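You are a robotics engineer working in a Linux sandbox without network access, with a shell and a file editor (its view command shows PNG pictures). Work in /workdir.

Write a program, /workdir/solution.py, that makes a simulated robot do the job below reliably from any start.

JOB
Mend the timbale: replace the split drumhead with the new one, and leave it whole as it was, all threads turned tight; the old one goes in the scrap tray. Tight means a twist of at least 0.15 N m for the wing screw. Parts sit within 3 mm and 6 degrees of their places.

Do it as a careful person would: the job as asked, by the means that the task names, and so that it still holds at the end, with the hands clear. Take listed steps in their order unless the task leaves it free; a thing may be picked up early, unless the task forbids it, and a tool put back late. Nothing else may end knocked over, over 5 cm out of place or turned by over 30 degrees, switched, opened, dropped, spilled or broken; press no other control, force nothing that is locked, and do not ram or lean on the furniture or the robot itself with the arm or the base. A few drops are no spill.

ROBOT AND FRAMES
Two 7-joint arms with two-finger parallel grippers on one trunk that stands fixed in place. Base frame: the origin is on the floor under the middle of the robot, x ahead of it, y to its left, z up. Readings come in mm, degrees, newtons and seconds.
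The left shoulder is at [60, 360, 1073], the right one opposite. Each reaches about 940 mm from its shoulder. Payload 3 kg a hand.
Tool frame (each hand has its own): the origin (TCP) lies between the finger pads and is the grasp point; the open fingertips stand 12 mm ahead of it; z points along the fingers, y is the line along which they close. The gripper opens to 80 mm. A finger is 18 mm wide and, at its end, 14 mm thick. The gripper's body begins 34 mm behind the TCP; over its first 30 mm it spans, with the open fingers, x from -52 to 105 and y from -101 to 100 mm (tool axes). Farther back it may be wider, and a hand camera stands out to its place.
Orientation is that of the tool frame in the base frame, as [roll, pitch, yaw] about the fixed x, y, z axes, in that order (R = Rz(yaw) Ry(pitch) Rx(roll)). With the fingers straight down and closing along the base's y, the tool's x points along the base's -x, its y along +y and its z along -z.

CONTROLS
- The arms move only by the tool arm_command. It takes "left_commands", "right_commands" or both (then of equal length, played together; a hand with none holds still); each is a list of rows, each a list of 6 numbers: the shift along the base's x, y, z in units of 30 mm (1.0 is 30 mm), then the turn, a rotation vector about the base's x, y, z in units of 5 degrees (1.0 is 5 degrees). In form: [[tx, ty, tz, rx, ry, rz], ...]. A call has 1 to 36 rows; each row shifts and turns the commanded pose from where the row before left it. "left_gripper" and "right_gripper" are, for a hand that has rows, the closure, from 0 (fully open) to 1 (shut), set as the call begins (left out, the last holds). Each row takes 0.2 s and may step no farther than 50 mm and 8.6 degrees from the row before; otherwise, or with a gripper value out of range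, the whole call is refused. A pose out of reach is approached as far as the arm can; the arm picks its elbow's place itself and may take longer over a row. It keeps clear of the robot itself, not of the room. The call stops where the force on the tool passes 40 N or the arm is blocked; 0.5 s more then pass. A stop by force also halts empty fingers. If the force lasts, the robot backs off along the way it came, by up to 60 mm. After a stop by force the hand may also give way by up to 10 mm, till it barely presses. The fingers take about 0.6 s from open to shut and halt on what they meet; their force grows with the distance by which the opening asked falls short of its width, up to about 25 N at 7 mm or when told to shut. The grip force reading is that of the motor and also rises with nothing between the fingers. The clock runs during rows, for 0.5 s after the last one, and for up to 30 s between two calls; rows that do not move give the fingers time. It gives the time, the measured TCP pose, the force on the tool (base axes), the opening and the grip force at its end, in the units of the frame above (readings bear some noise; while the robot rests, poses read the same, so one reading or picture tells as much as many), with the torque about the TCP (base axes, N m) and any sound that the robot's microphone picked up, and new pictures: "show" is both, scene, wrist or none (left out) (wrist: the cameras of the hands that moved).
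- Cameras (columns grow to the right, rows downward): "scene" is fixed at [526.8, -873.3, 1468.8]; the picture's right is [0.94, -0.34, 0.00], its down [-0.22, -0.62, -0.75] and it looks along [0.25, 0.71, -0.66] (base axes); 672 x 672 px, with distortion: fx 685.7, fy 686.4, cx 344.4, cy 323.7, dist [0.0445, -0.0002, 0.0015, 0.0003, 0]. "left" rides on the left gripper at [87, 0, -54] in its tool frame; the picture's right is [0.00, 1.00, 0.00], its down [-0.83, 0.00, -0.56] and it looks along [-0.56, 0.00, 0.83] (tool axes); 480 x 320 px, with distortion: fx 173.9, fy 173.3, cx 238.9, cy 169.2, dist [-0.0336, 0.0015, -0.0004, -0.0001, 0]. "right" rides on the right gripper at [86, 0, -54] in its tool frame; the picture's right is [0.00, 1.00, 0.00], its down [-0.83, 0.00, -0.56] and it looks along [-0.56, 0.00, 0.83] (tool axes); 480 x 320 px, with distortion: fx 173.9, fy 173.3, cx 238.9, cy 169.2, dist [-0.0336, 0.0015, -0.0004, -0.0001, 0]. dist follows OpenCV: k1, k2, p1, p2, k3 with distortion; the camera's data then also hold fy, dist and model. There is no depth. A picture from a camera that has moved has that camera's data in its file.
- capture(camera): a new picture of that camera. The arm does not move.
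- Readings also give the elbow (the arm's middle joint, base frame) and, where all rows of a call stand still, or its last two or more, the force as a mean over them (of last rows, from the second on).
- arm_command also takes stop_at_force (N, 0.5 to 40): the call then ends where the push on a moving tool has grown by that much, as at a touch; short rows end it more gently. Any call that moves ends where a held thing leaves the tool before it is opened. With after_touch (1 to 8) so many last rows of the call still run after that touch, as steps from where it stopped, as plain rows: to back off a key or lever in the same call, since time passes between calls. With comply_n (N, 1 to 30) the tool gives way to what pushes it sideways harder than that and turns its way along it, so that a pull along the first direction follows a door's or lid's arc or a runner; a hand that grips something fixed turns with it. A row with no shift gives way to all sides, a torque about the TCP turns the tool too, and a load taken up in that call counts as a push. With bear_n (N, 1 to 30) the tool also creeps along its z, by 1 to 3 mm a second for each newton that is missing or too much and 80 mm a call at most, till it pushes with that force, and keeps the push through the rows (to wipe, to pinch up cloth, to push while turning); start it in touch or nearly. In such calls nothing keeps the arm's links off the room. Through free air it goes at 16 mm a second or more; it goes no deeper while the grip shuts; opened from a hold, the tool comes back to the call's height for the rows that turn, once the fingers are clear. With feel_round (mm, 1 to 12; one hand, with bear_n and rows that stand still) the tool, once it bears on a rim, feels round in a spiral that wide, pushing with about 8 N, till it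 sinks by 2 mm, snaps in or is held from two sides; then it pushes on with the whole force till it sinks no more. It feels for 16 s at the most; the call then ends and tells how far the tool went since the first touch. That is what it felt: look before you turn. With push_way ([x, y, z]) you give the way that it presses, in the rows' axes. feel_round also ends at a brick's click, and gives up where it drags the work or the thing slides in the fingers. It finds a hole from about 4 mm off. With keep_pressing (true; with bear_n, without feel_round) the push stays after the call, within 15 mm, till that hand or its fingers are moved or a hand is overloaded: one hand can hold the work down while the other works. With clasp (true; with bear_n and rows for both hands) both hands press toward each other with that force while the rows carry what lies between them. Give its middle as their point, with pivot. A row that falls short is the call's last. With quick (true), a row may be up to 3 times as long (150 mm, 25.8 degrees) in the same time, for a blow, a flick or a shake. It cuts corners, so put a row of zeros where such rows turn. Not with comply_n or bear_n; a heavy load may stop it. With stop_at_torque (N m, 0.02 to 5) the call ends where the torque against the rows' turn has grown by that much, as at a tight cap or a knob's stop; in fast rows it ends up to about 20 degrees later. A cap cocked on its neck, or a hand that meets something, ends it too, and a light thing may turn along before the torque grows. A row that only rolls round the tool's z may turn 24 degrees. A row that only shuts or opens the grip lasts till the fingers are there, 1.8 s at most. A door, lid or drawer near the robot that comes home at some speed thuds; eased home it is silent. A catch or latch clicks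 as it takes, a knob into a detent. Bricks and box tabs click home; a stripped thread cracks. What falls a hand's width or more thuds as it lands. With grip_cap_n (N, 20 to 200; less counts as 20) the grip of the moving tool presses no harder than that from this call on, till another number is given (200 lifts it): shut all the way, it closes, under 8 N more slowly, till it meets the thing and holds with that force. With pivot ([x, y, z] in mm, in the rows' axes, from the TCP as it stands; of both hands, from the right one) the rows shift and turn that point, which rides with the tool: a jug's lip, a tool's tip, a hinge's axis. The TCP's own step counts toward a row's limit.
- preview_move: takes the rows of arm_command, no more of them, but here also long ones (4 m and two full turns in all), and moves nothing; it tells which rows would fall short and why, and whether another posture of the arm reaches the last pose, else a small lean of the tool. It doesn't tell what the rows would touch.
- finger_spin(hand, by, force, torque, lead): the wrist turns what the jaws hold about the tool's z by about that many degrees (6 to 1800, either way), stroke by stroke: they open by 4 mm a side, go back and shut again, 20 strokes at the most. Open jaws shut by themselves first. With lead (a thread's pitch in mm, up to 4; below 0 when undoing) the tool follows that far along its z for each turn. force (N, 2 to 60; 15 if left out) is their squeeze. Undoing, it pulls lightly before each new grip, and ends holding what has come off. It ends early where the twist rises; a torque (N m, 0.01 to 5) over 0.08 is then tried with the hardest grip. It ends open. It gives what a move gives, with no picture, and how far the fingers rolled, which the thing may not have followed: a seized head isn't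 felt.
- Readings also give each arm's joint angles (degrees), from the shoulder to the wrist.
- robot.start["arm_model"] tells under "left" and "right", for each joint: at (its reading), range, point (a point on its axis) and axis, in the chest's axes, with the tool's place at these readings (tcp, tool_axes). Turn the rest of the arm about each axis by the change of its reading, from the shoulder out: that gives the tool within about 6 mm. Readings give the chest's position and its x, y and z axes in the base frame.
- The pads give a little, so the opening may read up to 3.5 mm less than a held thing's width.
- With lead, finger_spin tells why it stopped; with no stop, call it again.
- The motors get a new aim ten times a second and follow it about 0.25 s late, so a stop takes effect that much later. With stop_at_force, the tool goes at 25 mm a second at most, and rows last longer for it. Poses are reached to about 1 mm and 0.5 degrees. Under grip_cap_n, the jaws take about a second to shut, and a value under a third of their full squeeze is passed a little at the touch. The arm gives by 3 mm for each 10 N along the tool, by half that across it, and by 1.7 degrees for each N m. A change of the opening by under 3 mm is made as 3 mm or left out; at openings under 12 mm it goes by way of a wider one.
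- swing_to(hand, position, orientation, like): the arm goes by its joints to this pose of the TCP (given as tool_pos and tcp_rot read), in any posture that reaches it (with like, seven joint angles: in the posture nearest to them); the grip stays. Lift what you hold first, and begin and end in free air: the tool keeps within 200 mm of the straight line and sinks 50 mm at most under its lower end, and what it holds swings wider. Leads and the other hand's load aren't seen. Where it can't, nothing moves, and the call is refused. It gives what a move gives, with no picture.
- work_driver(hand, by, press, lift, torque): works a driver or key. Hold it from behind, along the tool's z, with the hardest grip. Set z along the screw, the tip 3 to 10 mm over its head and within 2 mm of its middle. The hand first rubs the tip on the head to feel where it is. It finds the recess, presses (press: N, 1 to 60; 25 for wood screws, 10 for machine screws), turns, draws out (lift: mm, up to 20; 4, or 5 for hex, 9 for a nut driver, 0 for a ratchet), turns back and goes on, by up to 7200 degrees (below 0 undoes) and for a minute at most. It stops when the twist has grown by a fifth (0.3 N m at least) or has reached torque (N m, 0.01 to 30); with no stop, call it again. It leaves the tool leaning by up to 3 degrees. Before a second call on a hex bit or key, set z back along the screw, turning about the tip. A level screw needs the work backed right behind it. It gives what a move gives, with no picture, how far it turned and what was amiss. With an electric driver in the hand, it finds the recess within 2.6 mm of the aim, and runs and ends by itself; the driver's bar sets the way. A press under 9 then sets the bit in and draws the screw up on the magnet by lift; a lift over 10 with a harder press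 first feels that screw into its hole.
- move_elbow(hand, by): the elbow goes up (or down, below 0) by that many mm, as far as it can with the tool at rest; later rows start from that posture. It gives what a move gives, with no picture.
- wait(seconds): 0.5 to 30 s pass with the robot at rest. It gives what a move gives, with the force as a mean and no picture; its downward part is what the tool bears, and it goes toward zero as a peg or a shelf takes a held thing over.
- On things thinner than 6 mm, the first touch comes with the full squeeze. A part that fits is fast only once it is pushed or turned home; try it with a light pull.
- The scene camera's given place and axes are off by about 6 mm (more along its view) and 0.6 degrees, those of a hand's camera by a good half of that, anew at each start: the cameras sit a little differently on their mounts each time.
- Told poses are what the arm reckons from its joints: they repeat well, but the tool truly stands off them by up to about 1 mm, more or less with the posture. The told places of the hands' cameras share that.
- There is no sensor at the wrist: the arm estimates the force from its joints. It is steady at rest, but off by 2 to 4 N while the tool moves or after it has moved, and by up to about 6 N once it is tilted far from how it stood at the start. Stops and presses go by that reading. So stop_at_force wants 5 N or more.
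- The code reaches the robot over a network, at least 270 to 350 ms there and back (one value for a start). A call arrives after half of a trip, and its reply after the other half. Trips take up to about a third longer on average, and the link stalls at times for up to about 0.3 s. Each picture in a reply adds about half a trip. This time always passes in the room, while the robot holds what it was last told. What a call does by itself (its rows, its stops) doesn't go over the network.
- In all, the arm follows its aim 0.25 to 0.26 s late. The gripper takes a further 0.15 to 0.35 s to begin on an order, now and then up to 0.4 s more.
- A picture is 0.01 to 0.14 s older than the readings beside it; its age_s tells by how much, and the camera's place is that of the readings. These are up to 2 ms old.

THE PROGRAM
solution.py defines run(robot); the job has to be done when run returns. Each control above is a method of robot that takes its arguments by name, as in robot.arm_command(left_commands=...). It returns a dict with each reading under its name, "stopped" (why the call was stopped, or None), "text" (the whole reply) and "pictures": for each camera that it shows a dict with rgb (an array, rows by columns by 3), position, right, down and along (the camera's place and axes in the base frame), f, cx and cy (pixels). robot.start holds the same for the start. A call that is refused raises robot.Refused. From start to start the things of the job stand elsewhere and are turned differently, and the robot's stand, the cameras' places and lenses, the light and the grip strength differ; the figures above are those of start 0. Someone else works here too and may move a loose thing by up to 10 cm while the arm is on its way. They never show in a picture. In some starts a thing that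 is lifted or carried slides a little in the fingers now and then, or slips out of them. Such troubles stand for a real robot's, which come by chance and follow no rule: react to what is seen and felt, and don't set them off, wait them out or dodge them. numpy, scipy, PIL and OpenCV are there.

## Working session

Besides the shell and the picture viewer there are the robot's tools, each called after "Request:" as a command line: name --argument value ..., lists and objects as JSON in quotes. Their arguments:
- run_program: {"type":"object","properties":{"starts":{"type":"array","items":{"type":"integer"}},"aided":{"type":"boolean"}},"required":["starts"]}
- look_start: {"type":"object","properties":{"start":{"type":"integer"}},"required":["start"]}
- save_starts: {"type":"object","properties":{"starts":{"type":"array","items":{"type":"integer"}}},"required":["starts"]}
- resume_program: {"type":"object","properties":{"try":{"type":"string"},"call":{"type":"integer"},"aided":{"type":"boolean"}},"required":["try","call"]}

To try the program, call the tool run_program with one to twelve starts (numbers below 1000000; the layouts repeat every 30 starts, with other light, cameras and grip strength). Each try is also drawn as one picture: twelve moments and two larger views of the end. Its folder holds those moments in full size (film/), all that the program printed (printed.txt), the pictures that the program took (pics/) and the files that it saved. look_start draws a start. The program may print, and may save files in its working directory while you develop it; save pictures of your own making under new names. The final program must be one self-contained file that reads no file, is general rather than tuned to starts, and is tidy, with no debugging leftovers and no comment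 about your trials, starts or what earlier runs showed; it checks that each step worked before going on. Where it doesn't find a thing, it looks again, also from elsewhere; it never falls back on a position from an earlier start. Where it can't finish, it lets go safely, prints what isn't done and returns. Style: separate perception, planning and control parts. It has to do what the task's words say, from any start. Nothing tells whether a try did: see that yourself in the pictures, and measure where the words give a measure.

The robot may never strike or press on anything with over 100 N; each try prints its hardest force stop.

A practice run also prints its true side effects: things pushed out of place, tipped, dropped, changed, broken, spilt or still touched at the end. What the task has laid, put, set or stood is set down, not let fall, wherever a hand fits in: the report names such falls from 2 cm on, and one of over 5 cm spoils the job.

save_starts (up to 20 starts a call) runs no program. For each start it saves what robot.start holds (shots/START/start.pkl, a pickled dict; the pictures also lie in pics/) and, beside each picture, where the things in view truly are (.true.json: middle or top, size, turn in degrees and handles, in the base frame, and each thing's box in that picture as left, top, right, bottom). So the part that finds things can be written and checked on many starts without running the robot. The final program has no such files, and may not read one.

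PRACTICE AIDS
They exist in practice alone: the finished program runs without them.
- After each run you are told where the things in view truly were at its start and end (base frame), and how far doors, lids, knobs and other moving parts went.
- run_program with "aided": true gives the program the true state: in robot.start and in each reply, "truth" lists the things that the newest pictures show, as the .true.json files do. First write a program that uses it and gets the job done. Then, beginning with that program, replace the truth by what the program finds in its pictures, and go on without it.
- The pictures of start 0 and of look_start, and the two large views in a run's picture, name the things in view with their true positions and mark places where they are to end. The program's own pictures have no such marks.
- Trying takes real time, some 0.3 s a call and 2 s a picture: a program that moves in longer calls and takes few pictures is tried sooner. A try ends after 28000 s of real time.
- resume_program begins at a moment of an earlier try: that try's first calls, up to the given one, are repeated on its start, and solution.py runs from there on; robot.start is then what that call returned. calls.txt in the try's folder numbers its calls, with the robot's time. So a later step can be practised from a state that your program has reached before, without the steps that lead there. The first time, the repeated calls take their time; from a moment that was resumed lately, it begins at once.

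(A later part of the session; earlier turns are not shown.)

```bash
cd /workdir; for f in e7 e8 e9; do echo "#### $f"; cat dev/$f.py; done
```

```text
#### e7
def arc(A0, u, ang, L=160):
    return A0 + [0, 0, L*math.sin(math.radians(ang))] + u*L*(1-math.cos(math.radians(ang)))
def run(robot):
    d = Dev(robot); h = 'left'
    y0 = d.thing('drum hoop')[0]['centre'][1]
    d.move('right', HOME['right'], down(0))
    swing_down(d, 'left', [600, 300, 1080]); d.snap('left', 'look')
    hd = -80; u = U(hd); t0 = 26; t1 = 18
    N = np.array(d.thing('new drumhead')[0]['centre'])
    A = np.array([N[0], N[1], 779.0]) - 84*u
    p, R = rimpose(A, hd, t0, 5, 80, 3, -1)
    swing(d, 'left', p - 30*u + [0, 0, 110], R, [-13, 64, 2, 67, 68, 72, -38])
    for cyc, a in enumerate((5.5, 14, 5.5, 14)):
        d.move('left', p - 30*u + [0, 0, 10], R, grip=0.0)
        held(d, h, 'new drumhead', f'pre{cyc}')
        N = np.array(d.thing('new drumhead')[0]['centre'])
        if abs(N[2] - 784) > 2: print('DROPPED'); break
        A = np.array([N[0], N[1], 779.0]) - 84*u
        p, R = rimpose(A - [0, 0, 3], hd, t0, a, 80, 0, -1)
        d.move(h, p - 25*u, R)
        d.move(h, p, R, step=6, stop_at_force=8); short(d, h, 'in')
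        up = [rimpose(A, hd, t0, a, 80, 0, -1), rimpose(arc(A, u, 5.5), hd, t1, a, 80, 0, -1)]
        d.path(h, up, step=4, astep=2); held(d, h, 'new drumhead', f'up{cyc}')
        d.grip(h, 0); held(d, h, 'new drumhead', f'shut{cyc}')
        p1, R1 = up[-1]
        d.move(h, p1 + [0, 0, 70], side(hd, 15, -1), step=10, astep=3); held(d, h, 'new drumhead', f'lift{cyc}')
        for k in range(2):
            d.move(h, [710, y0+100, 990], side(-85, 15, -1), step=25, astep=4); held(d, h, 'new drumhead', f'far{cyc}{k}')
            d.upd(robot.wait(seconds=8))
            d.move(h, p1 + [0, 0, 90], side(hd, 15, -1), step=25, astep=4); held(d, h, 'new drumhead', f'back{cyc}{k}')
            if d.st['left_opening'] < 3: break
        if d.st['left_opening'] < 3:
            print('LOST'); d.snap('scene', 'lost'); tr(d, 'new drumhead'); break
        d.move(h, p1 + [0, 0, 20], R1, step=20); d.move(h, p1 + [0, 0, 2], R1, step=4, stop_at_force=10)
        d.grip(h, 80); held(d, h, 'new drumhead', f'open{cyc}')
        d.path(h, [up[0], (p, R), (p - 25*u, R)], step=4, astep=2)
    d.move('left', p - 30*u + [0, 0, 110], R)
#### e8
def run(robot):
    d = Dev(robot)
    d.snap('left', 'a'); tr(d, 'drum hoop', 'split drumhead')
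    y0 = d.thing('split drumhead')[0]['centre'][1]; y0 = min((-130, -80, -30, 20, 70), key=lambda v: abs(v - y0))
    P = np.array([650, y0 + 285 + 81, 800.])
    d.path('left', [(d.pos('left') + [0, 0, 20], down(0)), (P + [0, 0, 143], down(0)), (P + [0, 0, 30], down(0))], step=20)
    held(d, 'left', 'drum hoop', 'over'); tr(d, 'wing screw')
    d.move('left', P + [0, 0, -1], down(0), step=3, stop_at_force=6); short(d, 'left', 'down')
    held(d, 'left', 'drum hoop', 'downp')
    d.grip('left', 24); d.move('left', P + [0, 0, 60], down(0), step=10)
    d.move('left', [660, y0 + 285, 910], down(0), grip=0); d.snap('left', 'parked'); tr(d, 'drum hoop', 'wing screw')
    d.move('left', [690, y0, 945], down(0)); d.snap('left', 'bare'); tr(d, 'split drumhead', 'timbale shell')
    d.move('left', [520, 400, 1050], down(0))
    # old head
    h = 'right'; hd = 88; u = U(hd)
    N = np.array(d.thing('split drumhead')[0]['centre'])
    A = np.array([N[0], N[1], 830.0]) - 84*u
    p, R = rimpose(A - [0, 0, 3], hd, 15, 6, 80, 0, 1)
    swing(d, h, p - 50*u + [0, 0, 90], R, SIDE_SEED)
    d.move(h, p - 20*u, R, grip=0); held(d, h, 'split drumhead', 'opre')
    d.move(h, p, R, step=4, stop_at_force=6); short(d, h, 'in')
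    p1, R1 = rimpose(A + [0, 0, 10], hd, 15, 6, 80, 0, 1)
    d.move(h, p1, R1, step=4); held(d, h, 'split drumhead', 'oup')
    d.grip(h, 0); held(d, h, 'split drumhead', 'oshut')
    d.move(h, p1 + 4*u + [0, 0, 50], R1, step=8); held(d, h, 'split drumhead', 'olift')
    C = np.array([820, y0 - 325, 753.]); hd = 45; u = U(hd); b = 30
    F = C + 88*u; A = F - 168*math.cos(math.radians(b))*u + [0, 0, 168*math.sin(math.radians(b))]
    p, R = rimpose(A, hd, b, 4, 7, 0, 1)
    d.path(h, [(p + [0, 0, 90], side(hd, 20, 1)), (p + [0, 0, 20], R)], step=25, astep=4); held(d, h, 'split drumhead', 'oabove')
    d.move(h, p + [0, 0, 1], R, step=4, stop_at_force=6); held(d, h, 'split drumhead', 'otouch')
    A2 = C - 84*u + [0, 0, 25]
    p2, R2 = rimpose(A2, hd, 35, 4, 80, 0, 1)
    d.cmd(h, [Z6]*3 + d.rows(d.pos(h), d.R(h), p2, R2, 6, 2), grip=0); held(d, h, 'split drumhead', 'olow'); short(d, h, 'low')
    d.move(h, p2 - 20*R2[:, 2], R2, step=5); d.move(h, p2 - 40*u + [0, 0, 100], R2); held(d, h, 'split drumhead', 'odone')
    swing_down(d, h, [690, y0, 960], 0); d.snap(h, 'shell'); tr(d, 'timbale shell')
    S = np.array(d.thing('timbale shell')[0]['centre'])
    d.move(h, HOME[h], down(0))
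    # new head
    h = 'left'; hd = -85; u = U(hd); d.snap('scene', 's'); 
    N = np.array([825, y0 + 320, 784.]); a = 7.5
    A = np.array([N[0], N[1], 779.0]) - 84*u
    p, R = rimpose(A - [0, 0, 2], hd, 33, a, 80, 0, -1)
    swing(d, h, p - 30*u + [0, 0, 110], R, SIDE_SEED)
    d.move(h, p - 25*u + [0, 0, 2], R, grip=0.0); held(d, h, 'new drumhead', 'npre')
    d.move(h, p, R, step=6, stop_at_force=8); short(d, h, 'in')
    up = [rimpose(A + [0, 0, 3], hd, 33, a, 80, 0, -1), rimpose(arc(A, u, 6) - 4*u, hd, 18, a, 80, 0, -1)]
    d.path(h, up, step=5, astep=4); held(d, h, 'new drumhead', 'nup')
    d.grip(h, 0); held(d, h, 'new drumhead', 'nshut')
    d.move(h, d.pos(h) + [0, 0, 100], side(hd, 14, -1), step=15); held(d, h, 'new drumhead', 'nlift')
    depth = 96 - ((np.array(d.thing('new drumhead')[0]['centre']) - d.pos(h)) @ d.R(h))[2]; print('depth', depth)
    hd = -90; u = U(hd); b = 14; cb, sb = math.cos(math.radians(b)), math.sin(math.radians(b))
    z = u*cb - [0, 0, sb]; n = u*sb + [0, 0, cb]
    M = np.array([S[0], S[1], 839 + 68*sb/cb]) + 8*u
    A = M - 84*z - 9*n
    p, R = rimpose(A, hd, b, depth, 7, 0, -1)
    d.path(h, [(p + [0, 0, 60], R), (p + [0, 0, 15], R)], step=25, astep=4); held(d, h, 'new drumhead', 'nabove')
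    d.move(h, p + [0, 0, 1], R, step=3, stop_at_force=6); held(d, h, 'new drumhead', 'nhook')
    d.grip(h, 40); held(d, h, 'new drumhead', 'nopen')
    A2 = np.array([S[0], S[1], 838]) - 86*u
    p2, R2 = rimpose(A2, hd, 20, depth, 40, 0, -1)
    d.move(h, p2, R2, step=3, astep=2); held(d, h, 'new drumhead', 'nlow'); short(d, h, 'low')
    d.path(h, [(p2 - 3*u - [0, 0, 6], R2), (p2 - 25*u - [0, 0, 6], R2)], step=3); held(d, h, 'new drumhead', 'ndone')
    d.move(h, p2 - 40*u + [0, 0, 100], R2)
    swing_down(d, h, [690, y0, 960], 0); d.snap(h, 'seated'); tr(d, 'timbale shell', 'new drumhead')
#### e9
def run(robot):
    d = Dev(robot); y0 = -130; S = np.array([711, -129, 0.]); h = 'left'; depth = 3.0
    hd = -110; u = U(hd); b = 14; cb, sb = math.cos(math.radians(b)), math.sin(math.radians(b))
    z = u*cb - [0, 0, sb]; n = u*sb + [0, 0, cb]
    M = np.array([S[0], S[1], 839 + 72*sb/cb - 4]) + 9*u
    A = M - 84*z - 9*n
    p, R = rimpose(A, hd, b, depth, 7, 0, -1)
    d.path(h, [(p + [0, 0, 60], R), (p + [0, 0, 15], R)], step=25, astep=4); held(d, h, 'new drumhead', 'nabove')
    d.move(h, p, R, step=4); held(d, h, 'new drumhead', 'nhook'); short(d, h, 'hook')
    d.move(h, p - 7*u, R, step=2); held(d, h, 'new drumhead', 'nback'); short(d, h, 'back'); tr(d, 'timbale shell')
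    d.grip(h, 80); held(d, h, 'new drumhead', 'nopen')
    p2 = d.pos(h)
    d.path(h, [(p2 - 3*u - [0, 0, 3], R), (p2 - 15*u, R), (p2 - 30*u + [0, 0, 100], R)], step=6); held(d, h, 'new drumhead', 'ndone')
    swing_down(d, h, [690, y0, 960], 0); d.snap(h, 'seated'); tr(d, 'timbale shell', 'new drumhead')
    N = np.array(d.thing('new drumhead')[0]['centre']); SS = d.thing('timbale shell')[0]
    d.move(h, [N[0], N[1], 865], down(0), grip=1)
    d.move(h, [N[0], N[1], 845], down(0), step=1, stop_at_force=5); short(d, h, 'probe')
    d.path(h, [([N[0], N[1], 920], down(0)), ([660, y0 + 285, 910], down(0))], grip=0); d.snap(h, 'parked'); tr(d, 'drum hoop', 'wing screw')
    H = d.thing('drum hoop')[0]; c = np.array(H['centre'])
    P = np.array([c[0], c[1] + 81, 800.])
    d.path(h, [(P + [0, 0, 60], down(0)), (P + [0, 0, 20], down(0))], grip=0.7); d.move(h, P, down(0), step=5)
    d.grip(h, 0); d.move(h, P + [0, 0, 30], down(0), step=4); d.move(h, P + [0, 0, 140], down(0), step=15); held(d, h, 'drum hoop', 'hup')
    H = d.thing('drum hoop')[0]; loc = (np.array(H['centre']) - d.pos(h)) @ d.R(h)
    R = Rz(SS['yaw'] - H['yaw']) @ Rx(-H['tilt']) @ down(0)
    T = np.array([N[0], N[1], 843.]) - R @ loc
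    d.path(h, [(T + [0, 0, 85], R), (T + [0, 0, 20], R)], step=20); held(d, h, 'drum hoop', 'habove'); tr(d, 'wing screw')
    d.move(h, T + [0, 0, 4], R, step=2); held(d, h, 'drum hoop', 'hnear'); tr(d, 'wing screw')
    d.move(h, T, R, step=1); short(d, h, 'hdown'); held(d, h, 'drum hoop', 'hdown')
    d.grip(h, 24); d.move(h, T + [0, 0, 50], down(0), step=10); d.move(h, [690, y0, 945], down(0), grip=0)
    d.snap(h, 'hoopon'); tr(d, 'drum hoop', 'wing screw', 'new drumhead', 'timbale shell')
```

```bash
cd /workdir; for f in e10 e11 e12 e13; do echo "#### $f"; cat dev/$f.py; done; grep '^AM' dev/lib.py | cut -c1-1500
```

```text
#### e10
def scr(d, h, L, tag):
    d.snap(h, tag); T = min(d.thing('wing screw'), key=lambda t: np.linalg.norm(np.array(t['centre'][:2]) - L[:2])); s = d.st
    print(f"<{tag}> t={s['time']} p={s[h+'_tool_pos']} yaw={yaw_of(d,h):.0f} F={s[h+'_wrist_force']} Tz={s[h+'_torque'][2]} o={s[h+'_opening']} | {T['centre'][:2]} {T['foot_top_z']} y{T['yaw']} t{T['tilt']}", str(s.get('stopped') or '')[:90], s.get('sound') or '')
    return T
def run(robot):
    d = Dev(robot); h = 'right'; S = np.array([711, -129, 0.])
    d.move('left', HOME['left'], down(0))
    swing_down(d, h, [660, -130, 960], 0)
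    for k, (sx, sy) in enumerate(((1, -1), (-1, -1))):
        L = S + Rz(-1) @ [70*sx, 70*sy, 0]
        goyaw(d, h, [L + [-20, 0, 940]], 60, grip=0)
        T = scr(d, h, L, f'{k}look'); y = (T['yaw'] + 25) % 180 - 25
        goyaw(d, h, [L + [0, 0, 905]], y, grip=0.55); d.move(h, L + [0, 0, 873], down(y), step=8); scr(d, h, L, f'{k}at')
        if k == 0:
            d.grip(h, 8); scr(d, h, L, 'loose')
            d.cmd(h, roll_rows(-25 - y, 0, 12)); scr(d, h, L, 'looseturn')
        else:
            d.grip(h, 0); scr(d, h, L, 'firm')
            d.cmd(h, [[0, 0, .03, 0, 0, 0]] + roll_rows(-25 - y, 0, 12)); scr(d, h, L, 'firmturn')
            d.grip(h, 38); scr(d, h, L, 'firmopen')
        z = 873
        for i in range(18):
            e = (L + [0, 0, z] - d.pos(h))/30
            rows = roll_rows(180 + yaw_of(d, h) - yaw_of(d, h))
            rows = [[e[0]/4, e[1]/4, e[2]/4, 0, 0, 0]]*4 + rows
            d.cmd(h, rows, 1 - 38/80)
            if i < 11:
                d.cmd(h, [Z6]*5 + roll_rows(-180, -0.4), 1.0)
            else:
                d.grip(h, 0); scr(d, h, L, f'{k}g{i}')
                d.cmd(h, roll_rows(-180, -0.4, 8), stop_at_torque=0.2)
            z -= 0.4; scr(d, h, L, f'{k}s{i}')
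            if d.st['stopped'] or i >= 11 and yaw_of(d, h) > -15: break
        d.upd(robot.wait(seconds=1)); scr(d, h, L, 'wait')
        d.grip(h, 38); scr(d, h, L, 'open')
        d.move(h, d.pos(h) + [0, 0, 40])
    tr(d, 'drum hoop', 'timbale shell')
#### e11
def run(robot):
    d = Dev(robot); h = 'left'; y0 = -130
    short(d, h, 'begin')
    for k in range(14):
        d.snap(h, 'p'); H = d.thing('drum hoop')[0]; c = np.array(H['centre']); print(k, c, H['yaw'], H['tilt'])
        P = np.array([c[0], c[1] + 81, 800.])
        d.path(h, [(P + [0, 0, 45], down(0)), (P + [0, 0, 20], down(0))], grip=0.7); d.move(h, P, down(0), step=5)
        d.grip(h, 0); o = d.st['left_opening']; d.move(h, P + [0, 0, 30], down(0), step=4); held(d, h, 'drum hoop', f'a{k}')
        if d.st['left_opening'] > 1:
            d.move(h, P + [0, 0, 140], down(0), step=15)
            d.move(h, P + [50, -200, 150], down(0), step=25); d.move(h, P + [0, 0, 140], down(0), step=25); held(d, h, 'drum hoop', f'b{k}')
            if d.st['left_opening'] < 1: break
            d.move(h, [650, y0 + 366, 830], down(0), step=20); d.move(h, [650, y0 + 366, 801], down(0), step=4)
        else: print('gripped', o)
        d.grip(h, 24); d.move(h, P + [0, 0, 60], down(0), step=10); d.move(h, [660, y0 + 285, 910], down(0))
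#### e12
def scr(d, h, L, tag):
    d.snap(h, tag); T = min(d.thing('wing screw'), key=lambda t: np.linalg.norm(np.array(t['centre'][:2]) - L[:2])); s = d.st
    print(f"<{tag}> p={s[h+'_tool_pos']} yaw={yaw_of(d,h):.0f} Fz={s[h+'_wrist_force'][2]} Tz={s[h+'_torque'][2]} o={s[h+'_opening']} | {T['centre'][:2]} {T['foot_top_z']} y{T['yaw']} t{T['tilt']}", str(s.get('stopped') or '')[:60], [l for l in d.txt.split('\n') if 'sound' in l.lower() or 'crack' in l])
    return T
def run(robot):
    d = Dev(robot); h = 'left'; S = np.array([711, -129, 0.]); N = np.array([710, -130, 843.])
    c = np.array([651, 154, 800.]); yw = -8
    P = c + 81*U(90 + yw)
    d.path(h, [(d.pos(h) + [-30, 60, 30], down(0)), (P + [0, 0, 80], down(yw)), (P + [0, 0, 20], down(yw))], grip=0.7); d.move(h, P, down(yw), step=5)
    d.grip(h, 0); d.move(h, P + [0, 0, 30], down(yw), step=4); d.move(h, P + [0, 0, 140], down(yw), step=15); held(d, h, 'drum hoop', 'hup')
    H = d.thing('drum hoop')[0]; loc = (np.array(H['centre']) - d.pos(h)) @ d.R(h)
    R = Rz(-91 - H['yaw']) @ down(yw)
    T = N - R @ loc
    d.path(h, [(T + [0, 0, 85], R), (T + [0, 0, 20], R)], step=20)
    d.move(h, T, R, step=2); held(d, h, 'drum hoop', 'hdown')
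    d.grip(h, 24); d.move(h, T + [0, 0, 50], R, step=10); d.move('left', HOME['left'], down(0))
    h = 'right'; swing_down(d, h, [690, -130, 945], 0); d.snap(h, 'hoopon'); tr(d, 'drum hoop', 'wing screw')
    for k, (sx, sy) in enumerate(((1, -1), (-1, -1))):
        L = S + Rz(-1) @ [70*sx, 70*sy, 0]
        goyaw(d, h, [L + [-20, 0, 940]], 60, grip=0)
        T = scr(d, h, L, f'{k}look'); y = (T['yaw'] + 25) % 180 - 25
        goyaw(d, h, [L + [0, 0, 905]], y, grip=0.55); d.move(h, L + [0, 0, 873], down(y), step=8); scr(d, h, L, f'{k}at')
        d.grip(h, 0); scr(d, h, L, 'firm')
        d.cmd(h, roll_rows(-25 - y, 0, 12)); scr(d, h, L, 'firmturn')
        z = 873; done = False
        for i in range(20):
            e = (L + [0, 0, z] - d.pos(h))/30
            d.cmd(h, [[e[0]/4, e[1]/4, e[2]/4, 0, 0, 0]]*4 + roll_rows(155 - yaw_of(d, h)), 1 - 38/80)
            if T['foot_top_z'][1] > 872.5 and i < 14:
                d.cmd(h, [Z6]*5 + roll_rows(-180, -0.4), 1.0); T = scr(d, h, L, f'{k}s{i}')
            else:
                d.grip(h, 0); scr(d, h, L, f'{k}g{i}')
                for j in range(9):
                    d.cmd(h, roll_rows(-20, 0, 10)); T = scr(d, h, L, f'{k}s{i}.{j}')
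                    if d.st[h + '_opening'] > (14 if k == 0 else 8): done = True; break
            z -= 0.4
            if done: break
        d.upd(robot.wait(seconds=1)); scr(d, h, L, 'wait')
        d.grip(h, 38); scr(d, h, L, 'open')
        d.move(h, d.pos(h) + [0, 0, 40])
    tr(d, 'drum hoop', 'timbale shell')
#### e13
def scr(d, h, L, tag):
    d.snap(h, 'x'); T = min(d.thing('wing screw'), key=lambda t: np.linalg.norm(np.array(t['centre'][:2]) - L[:2])); s = d.st
    print(f"<{tag}> t={s['time']:.0f} yaw={yaw_of(d,h):.0f} Fz={s[h+'_wrist_force'][2]} Tz={s[h+'_torque'][2]} o={s[h+'_opening']} | {T['centre'][:2]} {T['foot_top_z'][1]} y{T['yaw']}", str(s.get('stopped') or '')[27:50], [l for l in d.txt.split('\n') if 'sound' in l.lower() or 'crack' in l or 'hear' in l])
    return T
def run(robot):
    d = Dev(robot); h = 'right'; y0 = d.thing('drum hoop')[0]['centre'][1]
    d.move('left', HOME['left'], down(0)); L = np.array([640, y0 - 70, 0.])
    swing_down(d, h, L + [0, 0, 960], 0)
    goyaw(d, h, [L + [0, 0, 905]], 90, grip=0.55); d.move(h, L + [0, 0, 868], down(90), step=8)
    def stroke(y_from, y_to, z, opening, dz=0):
        e = (L + [0, 0, z] - d.pos(h))/30
        d.cmd(h, [[e[0]/3, e[1]/3, e[2]/3, 0, 0, 0]]*3 + roll_rows(y_from - yaw_of(d, h)), 1 - 36/80)
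        e = (L + [0, 0, z] - d.pos(h))/30
        d.cmd(h, [[e[0]/4, e[1]/4, e[2]/4, 0, 0, 0]]*4 + roll_rows(y_to - yaw_of(d, h), dz), 1 - opening/80)
    d.grip(h, 0); scr(d, h, L, 'first')
    d.cmd(h, roll_rows(65, 0, 6)); scr(d, h, L, 'loosened')
    for i in range(15):
        stroke(-25, 155, 868 + min(5, 0.4*i), 9)
        if i % 3 == 2 or i == 0: scr(d, h, L, f'u{i}')
    d.grip(h, 0); scr(d, h, L, 'gr'); d.cmd(h, [[0, 0, .04, 0, 0, 0]]*3); scr(d, h, L, 'pull'); d.cmd(h, [[0, 0, -.04, 0, 0, 0]]*3)
    for i in range(11):
        stroke(155, -25, 872 - 0.4*i, 9)
        if i % 3 == 1 or i == 0: scr(d, h, L, f'd{i}')
    d.grip(h, 0); scr(d, h, L, 'gr'); d.cmd(h, [[0, 0, .04, 0, 0, 0]]*3); scr(d, h, L, 'pull'); d.cmd(h, [[0, 0, -.04, 0, 0, 0]]*3)
    tight = False
    for i in range(5):
        e = (L + [0, 0, 868] - d.pos(h))/30
        d.cmd(h, [[e[0]/3, e[1]/3, e[2]/3, 0, 0, 0]]*3 + roll_rows(155 - yaw_of(d, h)), 1 - 36/80)
        d.cmd(h, [Z6], 1.0, grip_cap_n=20); scr(d, h, L, f'g{i}')
        for j in range(6):
            d.cmd(h, roll_rows(-25 - yaw_of(d, h), 0, 6), stop_at_torque=0.3); scr(d, h, L, f't{i}.{j}')
            if d.st[h + '_opening'] > 7.5: tight = True
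            if tight or yaw_of(d, h) < -20: break
        if tight: break
    d.upd(robot.wait(seconds=1)); scr(d, h, L, 'wait'); d.grip(h, 36); scr(d, h, L, 'open'); d.upd(robot.wait(seconds=1)); scr(d, h, L, 'wait')
    T = scr(d, h, L, 'again'); y = (T['yaw'] + 25) % 180 - 25
    if y < 20: y += 180
    d.cmd(h, roll_rows(y - yaw_of(d, h))); d.cmd(h, [Z6], 1.0, grip_cap_n=200); scr(d, h, L, 'hard')
    for j in range(4):
        d.cmd(h, roll_rows(-8, 0, 4)); scr(d, h, L, f'h{j}')
    d.grip(h, 36); scr(d, h, L, 'open'); print(d.txt); print(list(d.st))
    d.move(h, d.pos(h) + [0, 0, 40])
AM = {'arm_model': {'left': {'at': [17.35, -5.94, 4.88, 118.26, 0.55, 67.65, 21.91], 'range': [[-164.0, 164.0], [-99.0, 99.0], [-164.0, 164.0], [6.0, 174.0], [-164.0, 164.0], [-33.0, 179.0], [-209.0, 119.0]], 'point': [[60.0, 360.0, 0.0], [60.0, 360.0, 0.0], [28.8, 369.8, 314.3], [104.7, 338.7, 322.8], [462.8, 193.1, 253.2], [462.8, 193.1, 253.2], [544.4, 160.1, 146.2]], 'axis': [[0.0, 0.0, -1.0], [0.2983, 0.9545, 0.0], [0.0988, -0.0309, -0.9946], [0.378, 0.9258, 0.0088], [-0.8576, 0.3465, 0.38], [0.3746, 0.9272, -0.0001], [-0.0003, 0.0002, 1.0]], 'slides': [False, False, False, False, False, False, False], 'tcp': [544.5, 160.1, 46.2], 'tool_axes': [[-1.0, 0.0015, -0.0003], [0.0015, 1.0, -0.0002], [0.0003, -0.0002, -1.0]]}, 'right': {'at': [5.49, -31.04, 5.74, 145.34, 3.25, 65.63, 9.05], 'range': [[-164.0, 164.0], [-99.0, 99.0], [-164.0, 164.0], [6.0, 174.0], [-164.0, 164.0], [-33.0, 179.0], [-209.0, 119.0]], 'point': [[60.0, -360.0, 0.0], [60.0, -360.0, 0.0], [-102.2, -375.6, 270.8], [-33.0, -360.6, 313.1], [345.2, -295.5, 229.5], [345.2, -295.5, 229.5], [432.1, -281.6, 122.5]], 'axis': [[0.0, 0.0, 1.0], [-0.0957, 0.9954, 0.0], [-0.5132, -0.0493, 0.8568], [-0.1806, 0.9822, -0.0516],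 [0.8993, 0.1436, -0.413], [-0.1577, 0.9875, 0.0001], [-0.0004, 0.0, -1.0]], 'slides': [False, False, False, False, False, False, False], 'tcp': [432.0, -281.6, 22.5], 'tool_axes': [[-1.0, -0.0004, 0.0004], [-0.0004, 1.0, 0.0], [-0.0004, 0.0, -1.0]]}}, 'chest position': [-0.1, -0.1, 1073.2]}
```

View /workdir/start0/pics/000_scene.png

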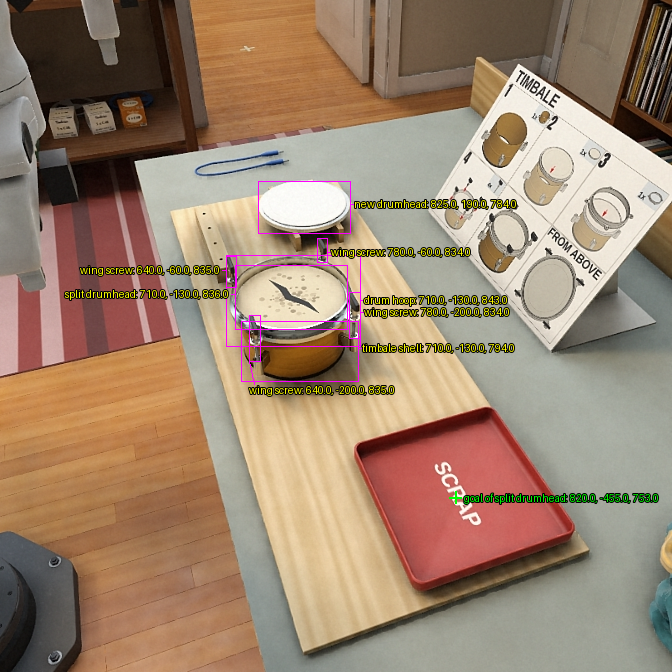

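```bash
cd /workdir; for f in e5 e6; do echo "#### $f"; cat dev/$f.py; done; ls runs/016_start0 runs/016_start3 | head -60; cat runs/016_start0/log.txt | cut -c1-200 | head -70
```

```text
#### e5
def run(robot):
    d = Dev(robot)
    d.move('left', HOME['left'], down(0)); d.move('right', HOME['right'], down(0))
    for sx, sy in ((1, -1), (-1, -1), (1, 1), (-1, 1)):
        d.snap('scene', 's')
        S = (d.thing('drum hoop') or d.thing('split drumhead'))[0]; c = np.array(S['centre']); print('shell', c, S['yaw'])
        p = c + Rz(S['yaw'] + 90) @ np.array([70*sx, 70*sy, 0]); p[2] = 868
        h = min(SH, key=lambda k: np.linalg.norm(SH[k] - p[:2]))
        y = -90
        if h == 'right': y = 90
        goyaw(d, h, [p + [-60, 0, 80], p + [0, 0, 30]], y, grip=0.55)
        d.move(h, p, down(y), step=8); short(d, h, 'at')
        top = 25 if h == 'left' else 155
        total = 0; a = top - y
        while total < 360*6.9:
            d.cmd(h, [Z6]*5 + roll_rows(a, a/360*0.8, 23 if total else 6), 1.0); total += a; short(d, h, f'turn {total}')
            if total > 360*5.6:
                d.cmd(h, [[0, 0, 0.05, 0, 0, 0]]*2 + [Z6]*2); short(d, h, 'pull')
                d.cmd(h, [[0, 0, -0.05, 0, 0, 0]]*2)
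            d.cmd(h, [Z6]*4 + roll_rows(-180), 1 - 38/80); a = 180
        d.snap(h, f'off{sx}{sy}'); tr(d, 'wing screw')
        d.move(h, d.pos(h) + [0, 0, 30])
        goyaw(d, h, [p + [-60, 0, 80], HOME[h]], 0)
    d.snap('scene', 's1'); tr(d, 'wing screw', 'timbale shell', 'drum hoop')
    c = np.array(d.thing('drum hoop')[0]['centre'])
    p = np.array([c[0], c[1] + 81, 853])
    d.path('left', [(p + [-50, 0, 80], down(0)), (p + [0, 0, 30], down(0))], grip=0.7)
    d.move('left', p, down(0), step=2, stop_at_force=6); d.upd(robot.wait(seconds=1)); d.brief('left', 'at hoop')
    d.grip('left', 0); d.brief('left', 'shut')
    d.move('left', p + [0, 0, 25], step=2, stop_at_force=15); d.upd(robot.wait(seconds=1)); d.brief('left', 'up')
    d.snap('left', 'h2'); tr(d, 'drum hoop', 'wing screw')
    d.move('left', p + [0, 0, 70], step=4, stop_at_force=15); d.upd(robot.wait(seconds=1)); d.brief('left', 'up')
    d.snap('left', 'h3'); tr(d, 'drum hoop')
    d.snap('scene', 'h4'); tr(d, 'drum hoop', 'wing screw', 'split drumhead', 'timbale shell')
#### e6
def scoop_wps(A, hd, u, a, th):
    wps = []
    for lift, t in ((0, th), (12, th - 5), (24, th - 11), (36, 28), (48, 21)):
        al = math.asin(lift/165)
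        wps.append(rimpose(A + [0, 0, lift] + u*165*(1-math.cos(al)), hd, t, a, max(11, 30-lift*0.45), 0, -1))
    return wps
def run(robot):
    d = Dev(robot)
    y0 = d.thing('drum hoop')[0]['centre'][1]
    swing_down(d, 'left', [560, 270, 1080]); swing_down(d, 'right', [560, -270, 1080])
    d.snap('left', 'look_left'); d.snap('right', 'look_right')
    for h in ('right', 'left'):
        o = 'left' if h == 'right' else 'right'
        d.move(o, HOME[o], down(0))
        s = SG[h]
        for k, (dx, dy, yaw) in enumerate(((-20, 0, 0), (-15, 35*s, -80*s), (-30, -20*s, 60*s))):
            goyaw(d, h, [[710+dx, y0+dy, 945]], yaw); d.snap(h, f'drum_{h}{k}')
        goyaw(d, h, [[560, 270*s, 1080]], 0)
    d.move('right', [760, y0-325, 950], down(0)); d.snap('right', 'tray'); d.move('right', HOME['right'], down(0))
    d.move('left', [680, y0+290, 900], down(0)); d.snap('left', 'rack')
    hd = -78; u = np.array([math.cos(math.radians(hd)), math.sin(math.radians(hd)), 0]); a = 11; th = 45; g = 33
    N = np.array(d.thing('new drumhead')[0]['centre'])
    A = np.array([N[0], N[1], 779.0]) - 84*u
    p, R = rimpose(A, hd, th, a, g, 1.5, -1)
    d.move('left', [680, y0+290, 980], down(0))
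    swing(d, 'left', p - 40*R[:, 2] + [0, 0, 110], R, [-16, 60, 25, 70, 20, 50, -17])
    for cyc in range(3):
        d.move('left', p - 40*R[:, 2] + [0, 0, 10], R, grip=0.0)
        d.snap('left', f'pre{cyc}'); tr(d, 'new drumhead')
        N = np.array(d.thing('new drumhead')[0]['centre'])
        if abs(N[2] - 784) > 2: print('DROPPED'); break
        A = np.array([N[0], N[1], 779.0]) - 84*u
        p, R = rimpose(A, hd, th, a, g, 1.5, -1)
        d.move('left', p - 25*R[:, 2], R, grip=1-g/80)
        d.move('left', p, R, step=5, stop_at_force=8); short(d, 'left', 'in')
        d.grip('left', 0)
        wps = scoop_wps(A, hd, u, a, th)
        d.path('left', wps[1:], step=5, astep=2.5); short(d, 'left', 'scoop')
        p1, R1 = wps[-1]
        d.move('left', p1 + [0, 0, 70], side(hd, 10, -1), step=10, astep=3); short(d, 'left', 'up')
        d.move('left', [640, y0+150, 950], side(-20, 10, -1), step=20, astep=4); short(d, 'left', 'far')
        d.snap('left', f'held{cyc}'); tr(d, 'new drumhead')
        d.move('left', p1 + [0, 0, 70], side(hd, 10, -1), step=20, astep=4); short(d, 'left', 'back')
        if d.st['left_opening'] < 3:
            print('LOST'); d.snap('scene', 'lost'); tr(d, 'new drumhead'); break
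        d.path('left', wps[::-1], step=5, astep=2.5, stop_at_force=15); short(d, 'left', 'set')
        d.grip('left', 36)
        d.move('left', p - 25*R[:, 2], R, step=5)
    d.move('left', p - 40*R[:, 2] + [0, 0, 110], R)
runs/016_start0:
calls.txt
film
film.png
log.txt
pics
printed.txt
solution.py
x.pkl

runs/016_start3:
calls.txt
film
film.png
log.txt
pics
printed.txt
solution.py
x.pkl
swing right [ 15.  16.  -0. 114.  -0.  50.  15.] 0.0 [14.5, 16.3, 0.9, 114.1, -0.1, 49.6, 15.5] 4.8
<first> t=12 yaw=90 Fz=0.9 Tz=-0.23 o=6.4 | [640.0, -200.0] 872.0 y-90.0  []
<loosened> t=16 yaw=155 Fz=1.2 Tz=-0.17 o=6.4 | [640.0, -200.0] 872.0 y-28.0  []
<u0> t=24 yaw=156 Fz=1.0 Tz=-0.16 o=6.8 | [640.0, -200.0] 873.0 y153.0  []
<u2> t=40 yaw=156 Fz=-0.2 Tz=-0.08 o=7.6 | [639.0, -200.0] 874.0 y151.0  []
<u5> t=63 yaw=156 Fz=1.4 Tz=-0.21 o=8.8 | [639.0, -200.0] 875.0 y-34.0  []
<u8> t=86 yaw=156 Fz=0.3 Tz=-0.06 o=8.4 | [640.0, -200.0] 876.0 y147.0  []
<u11> t=109 yaw=156 Fz=1.1 Tz=-0.21 o=9.6 | [640.0, -200.0] 877.0 y-27.0  []
<u14> t=132 yaw=156 Fz=-0.2 Tz=-0.14 o=8.8 | [640.0, -200.0] 877.0 y150.0  []
<gr> t=134 yaw=155 Fz=0.0 Tz=-0.06 o=6.4 | [640.0, -201.0] 877.0 y153.0  []
<pull> t=136 yaw=155 Fz=-1.0 Tz=-0.18 o=6.4 | [640.0, -201.0] 881.0 y153.0  []
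<d0> t=145 yaw=-25 Fz=1.1 Tz=-0.18 o=7.2 | [640.0, -200.0] 877.0 y-21.0  []
<d1> t=153 yaw=-26 Fz=1.1 Tz=0.07 o=9.2 | [640.0, -200.0] 876.0 y164.0  []
<d4> t=177 yaw=-25 Fz=0.3 Tz=-0.22 o=9.6 | [640.0, -201.0] 875.0 y-23.0  []
<d7> t=200 yaw=-25 Fz=1.6 Tz=-0.11 o=9.2 | [640.0, -201.0] 874.0 y165.0  []
<d10> t=222 yaw=-26 Fz=0.6 Tz=-0.08 o=8.8 | [640.0, -201.0] 873.0 y-17.0  []
<gr> t=224 yaw=-25 Fz=0.7 Tz=-0.08 o=6.4 | [640.0, -201.0] 873.0 y-22.0  []
<pull> t=226 yaw=-25 Fz=-7.7 Tz=-0.09 o=6.4 | [641.0, -201.0] 874.0 y-23.0  []
<g0> t=234 yaw=155 Fz=0.5 Tz=-0.16 o=6.4 | [640.0, -201.0] 873.0 y-22.0  []
<t0.0> t=243 yaw=-25 Fz=0.8 Tz=-0.15 o=6.4 | [640.0, -201.0] 872.0 y157.0  []
<g1> t=249 yaw=155 Fz=1.0 Tz=-0.03 o=6.4 | [640.0, -200.0] 872.0 y156.0  []
<t1.0> t=254 yaw=86 Fz=0.5 Tz=0.24 o=7.6 | [639.0, -200.0] 872.0 y93.0 nd): the torque grew by []
<wait> t=256 yaw=86 Fz=0.6 Tz=0.23 o=7.6 | [639.0, -200.0] 872.0 y93.0  []
<open> t=258 yaw=86 Fz=0.7 Tz=-0.04 o=36.4 | [639.0, -200.0] 872.0 y93.0  []
<wait> t=261 yaw=86 Fz=0.7 Tz=-0.05 o=36.4 | [639.0, -200.0] 872.0 y93.0  []
<again> t=261 yaw=86 Fz=0.7 Tz=-0.05 o=36.4 | [639.0, -200.0] 872.0 y93.0  []
<hard> t=265 yaw=93 Fz=-0.5 Tz=-0.22 o=6.4 | [640.0, -200.0] 872.0 y93.0  []
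<h0> t=266 yaw=86 Fz=0.6 Tz=0.27 o=7.6 | [640.0, -200.0] 872.0 y93.0  []
<h1> t=268 yaw=78 Fz=0.6 Tz=0.44 o=10.0 | [640.0, -200.0] 872.0 y93.0  []
<h2> t=270 yaw=70 Fz=1.0 Tz=0.71 o=12.8 | [639.0, -200.0] 872.0 y93.0  []
<h3> t=272 yaw=63 Fz=0.9 Tz=0.43 o=16.0 | [639.0, -199.0] 872.0 y92.0  []
<open> t=274 yaw=61 Fz=1.5 Tz=-0.08 o=36.0 | [639.0, -199.0] 872.0 y92.0  []
time: 274.0
left_tool_pos: [449.7, 420.0, 1049.9]
left_tcp_rot: [-180.0, 0.0, 179.9]
left_wrist_force: [-0.5, 1.8, 0.0]
left_mean force: [-0.49, 1.86, -0.07]
left_torque: [-0.16, -0.16, 0.06]
left_opening: 80.0
left_gripper_force: 0.1
left_joint angles: [3.8, -26.1, -12.0, 148.0, -6.2, 57.8, -3.8]
left_elbow: [-5.0, 381.9, 1391.9]
right_tool_pos: [639.5, -198.9, 867.9]
right_tcp_rot: [179.9, 0.0, -119.0]
right_wrist_force: [0.0, -0.4, 1.5]
right_mean force: [-1.06, 0.16, 1.28]
right_torque: [0.11, 0.21, -0.08]
right_opening: 36.0
right_gripper_force: 0.1
right_joint angles: [8.5, 25.5, 7.1, 116.1, -4.7, 38.8, -42.3]
right_elbow: [266.1, -319.1, 1323.1]
right joints allow a turn about the tool's z of: [200.0, -200.0]
chest position: [-0.1, -0.1, 1073.2]
chest axes: [[1.0, 0.0, 0.0], [0.0, 1.0, 0.0], [0.0, 0.0, 1.0]]
['stopped', 'text', 'time', 'left_tool_pos', 'left_tcp_rot', 'left_wrist_force', 'left_torque', 'left_opening', 'left_gripper_force', 'left_joint angles', 'left_elbow', 'right_tool_pos', 'right_tcp_ro
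```

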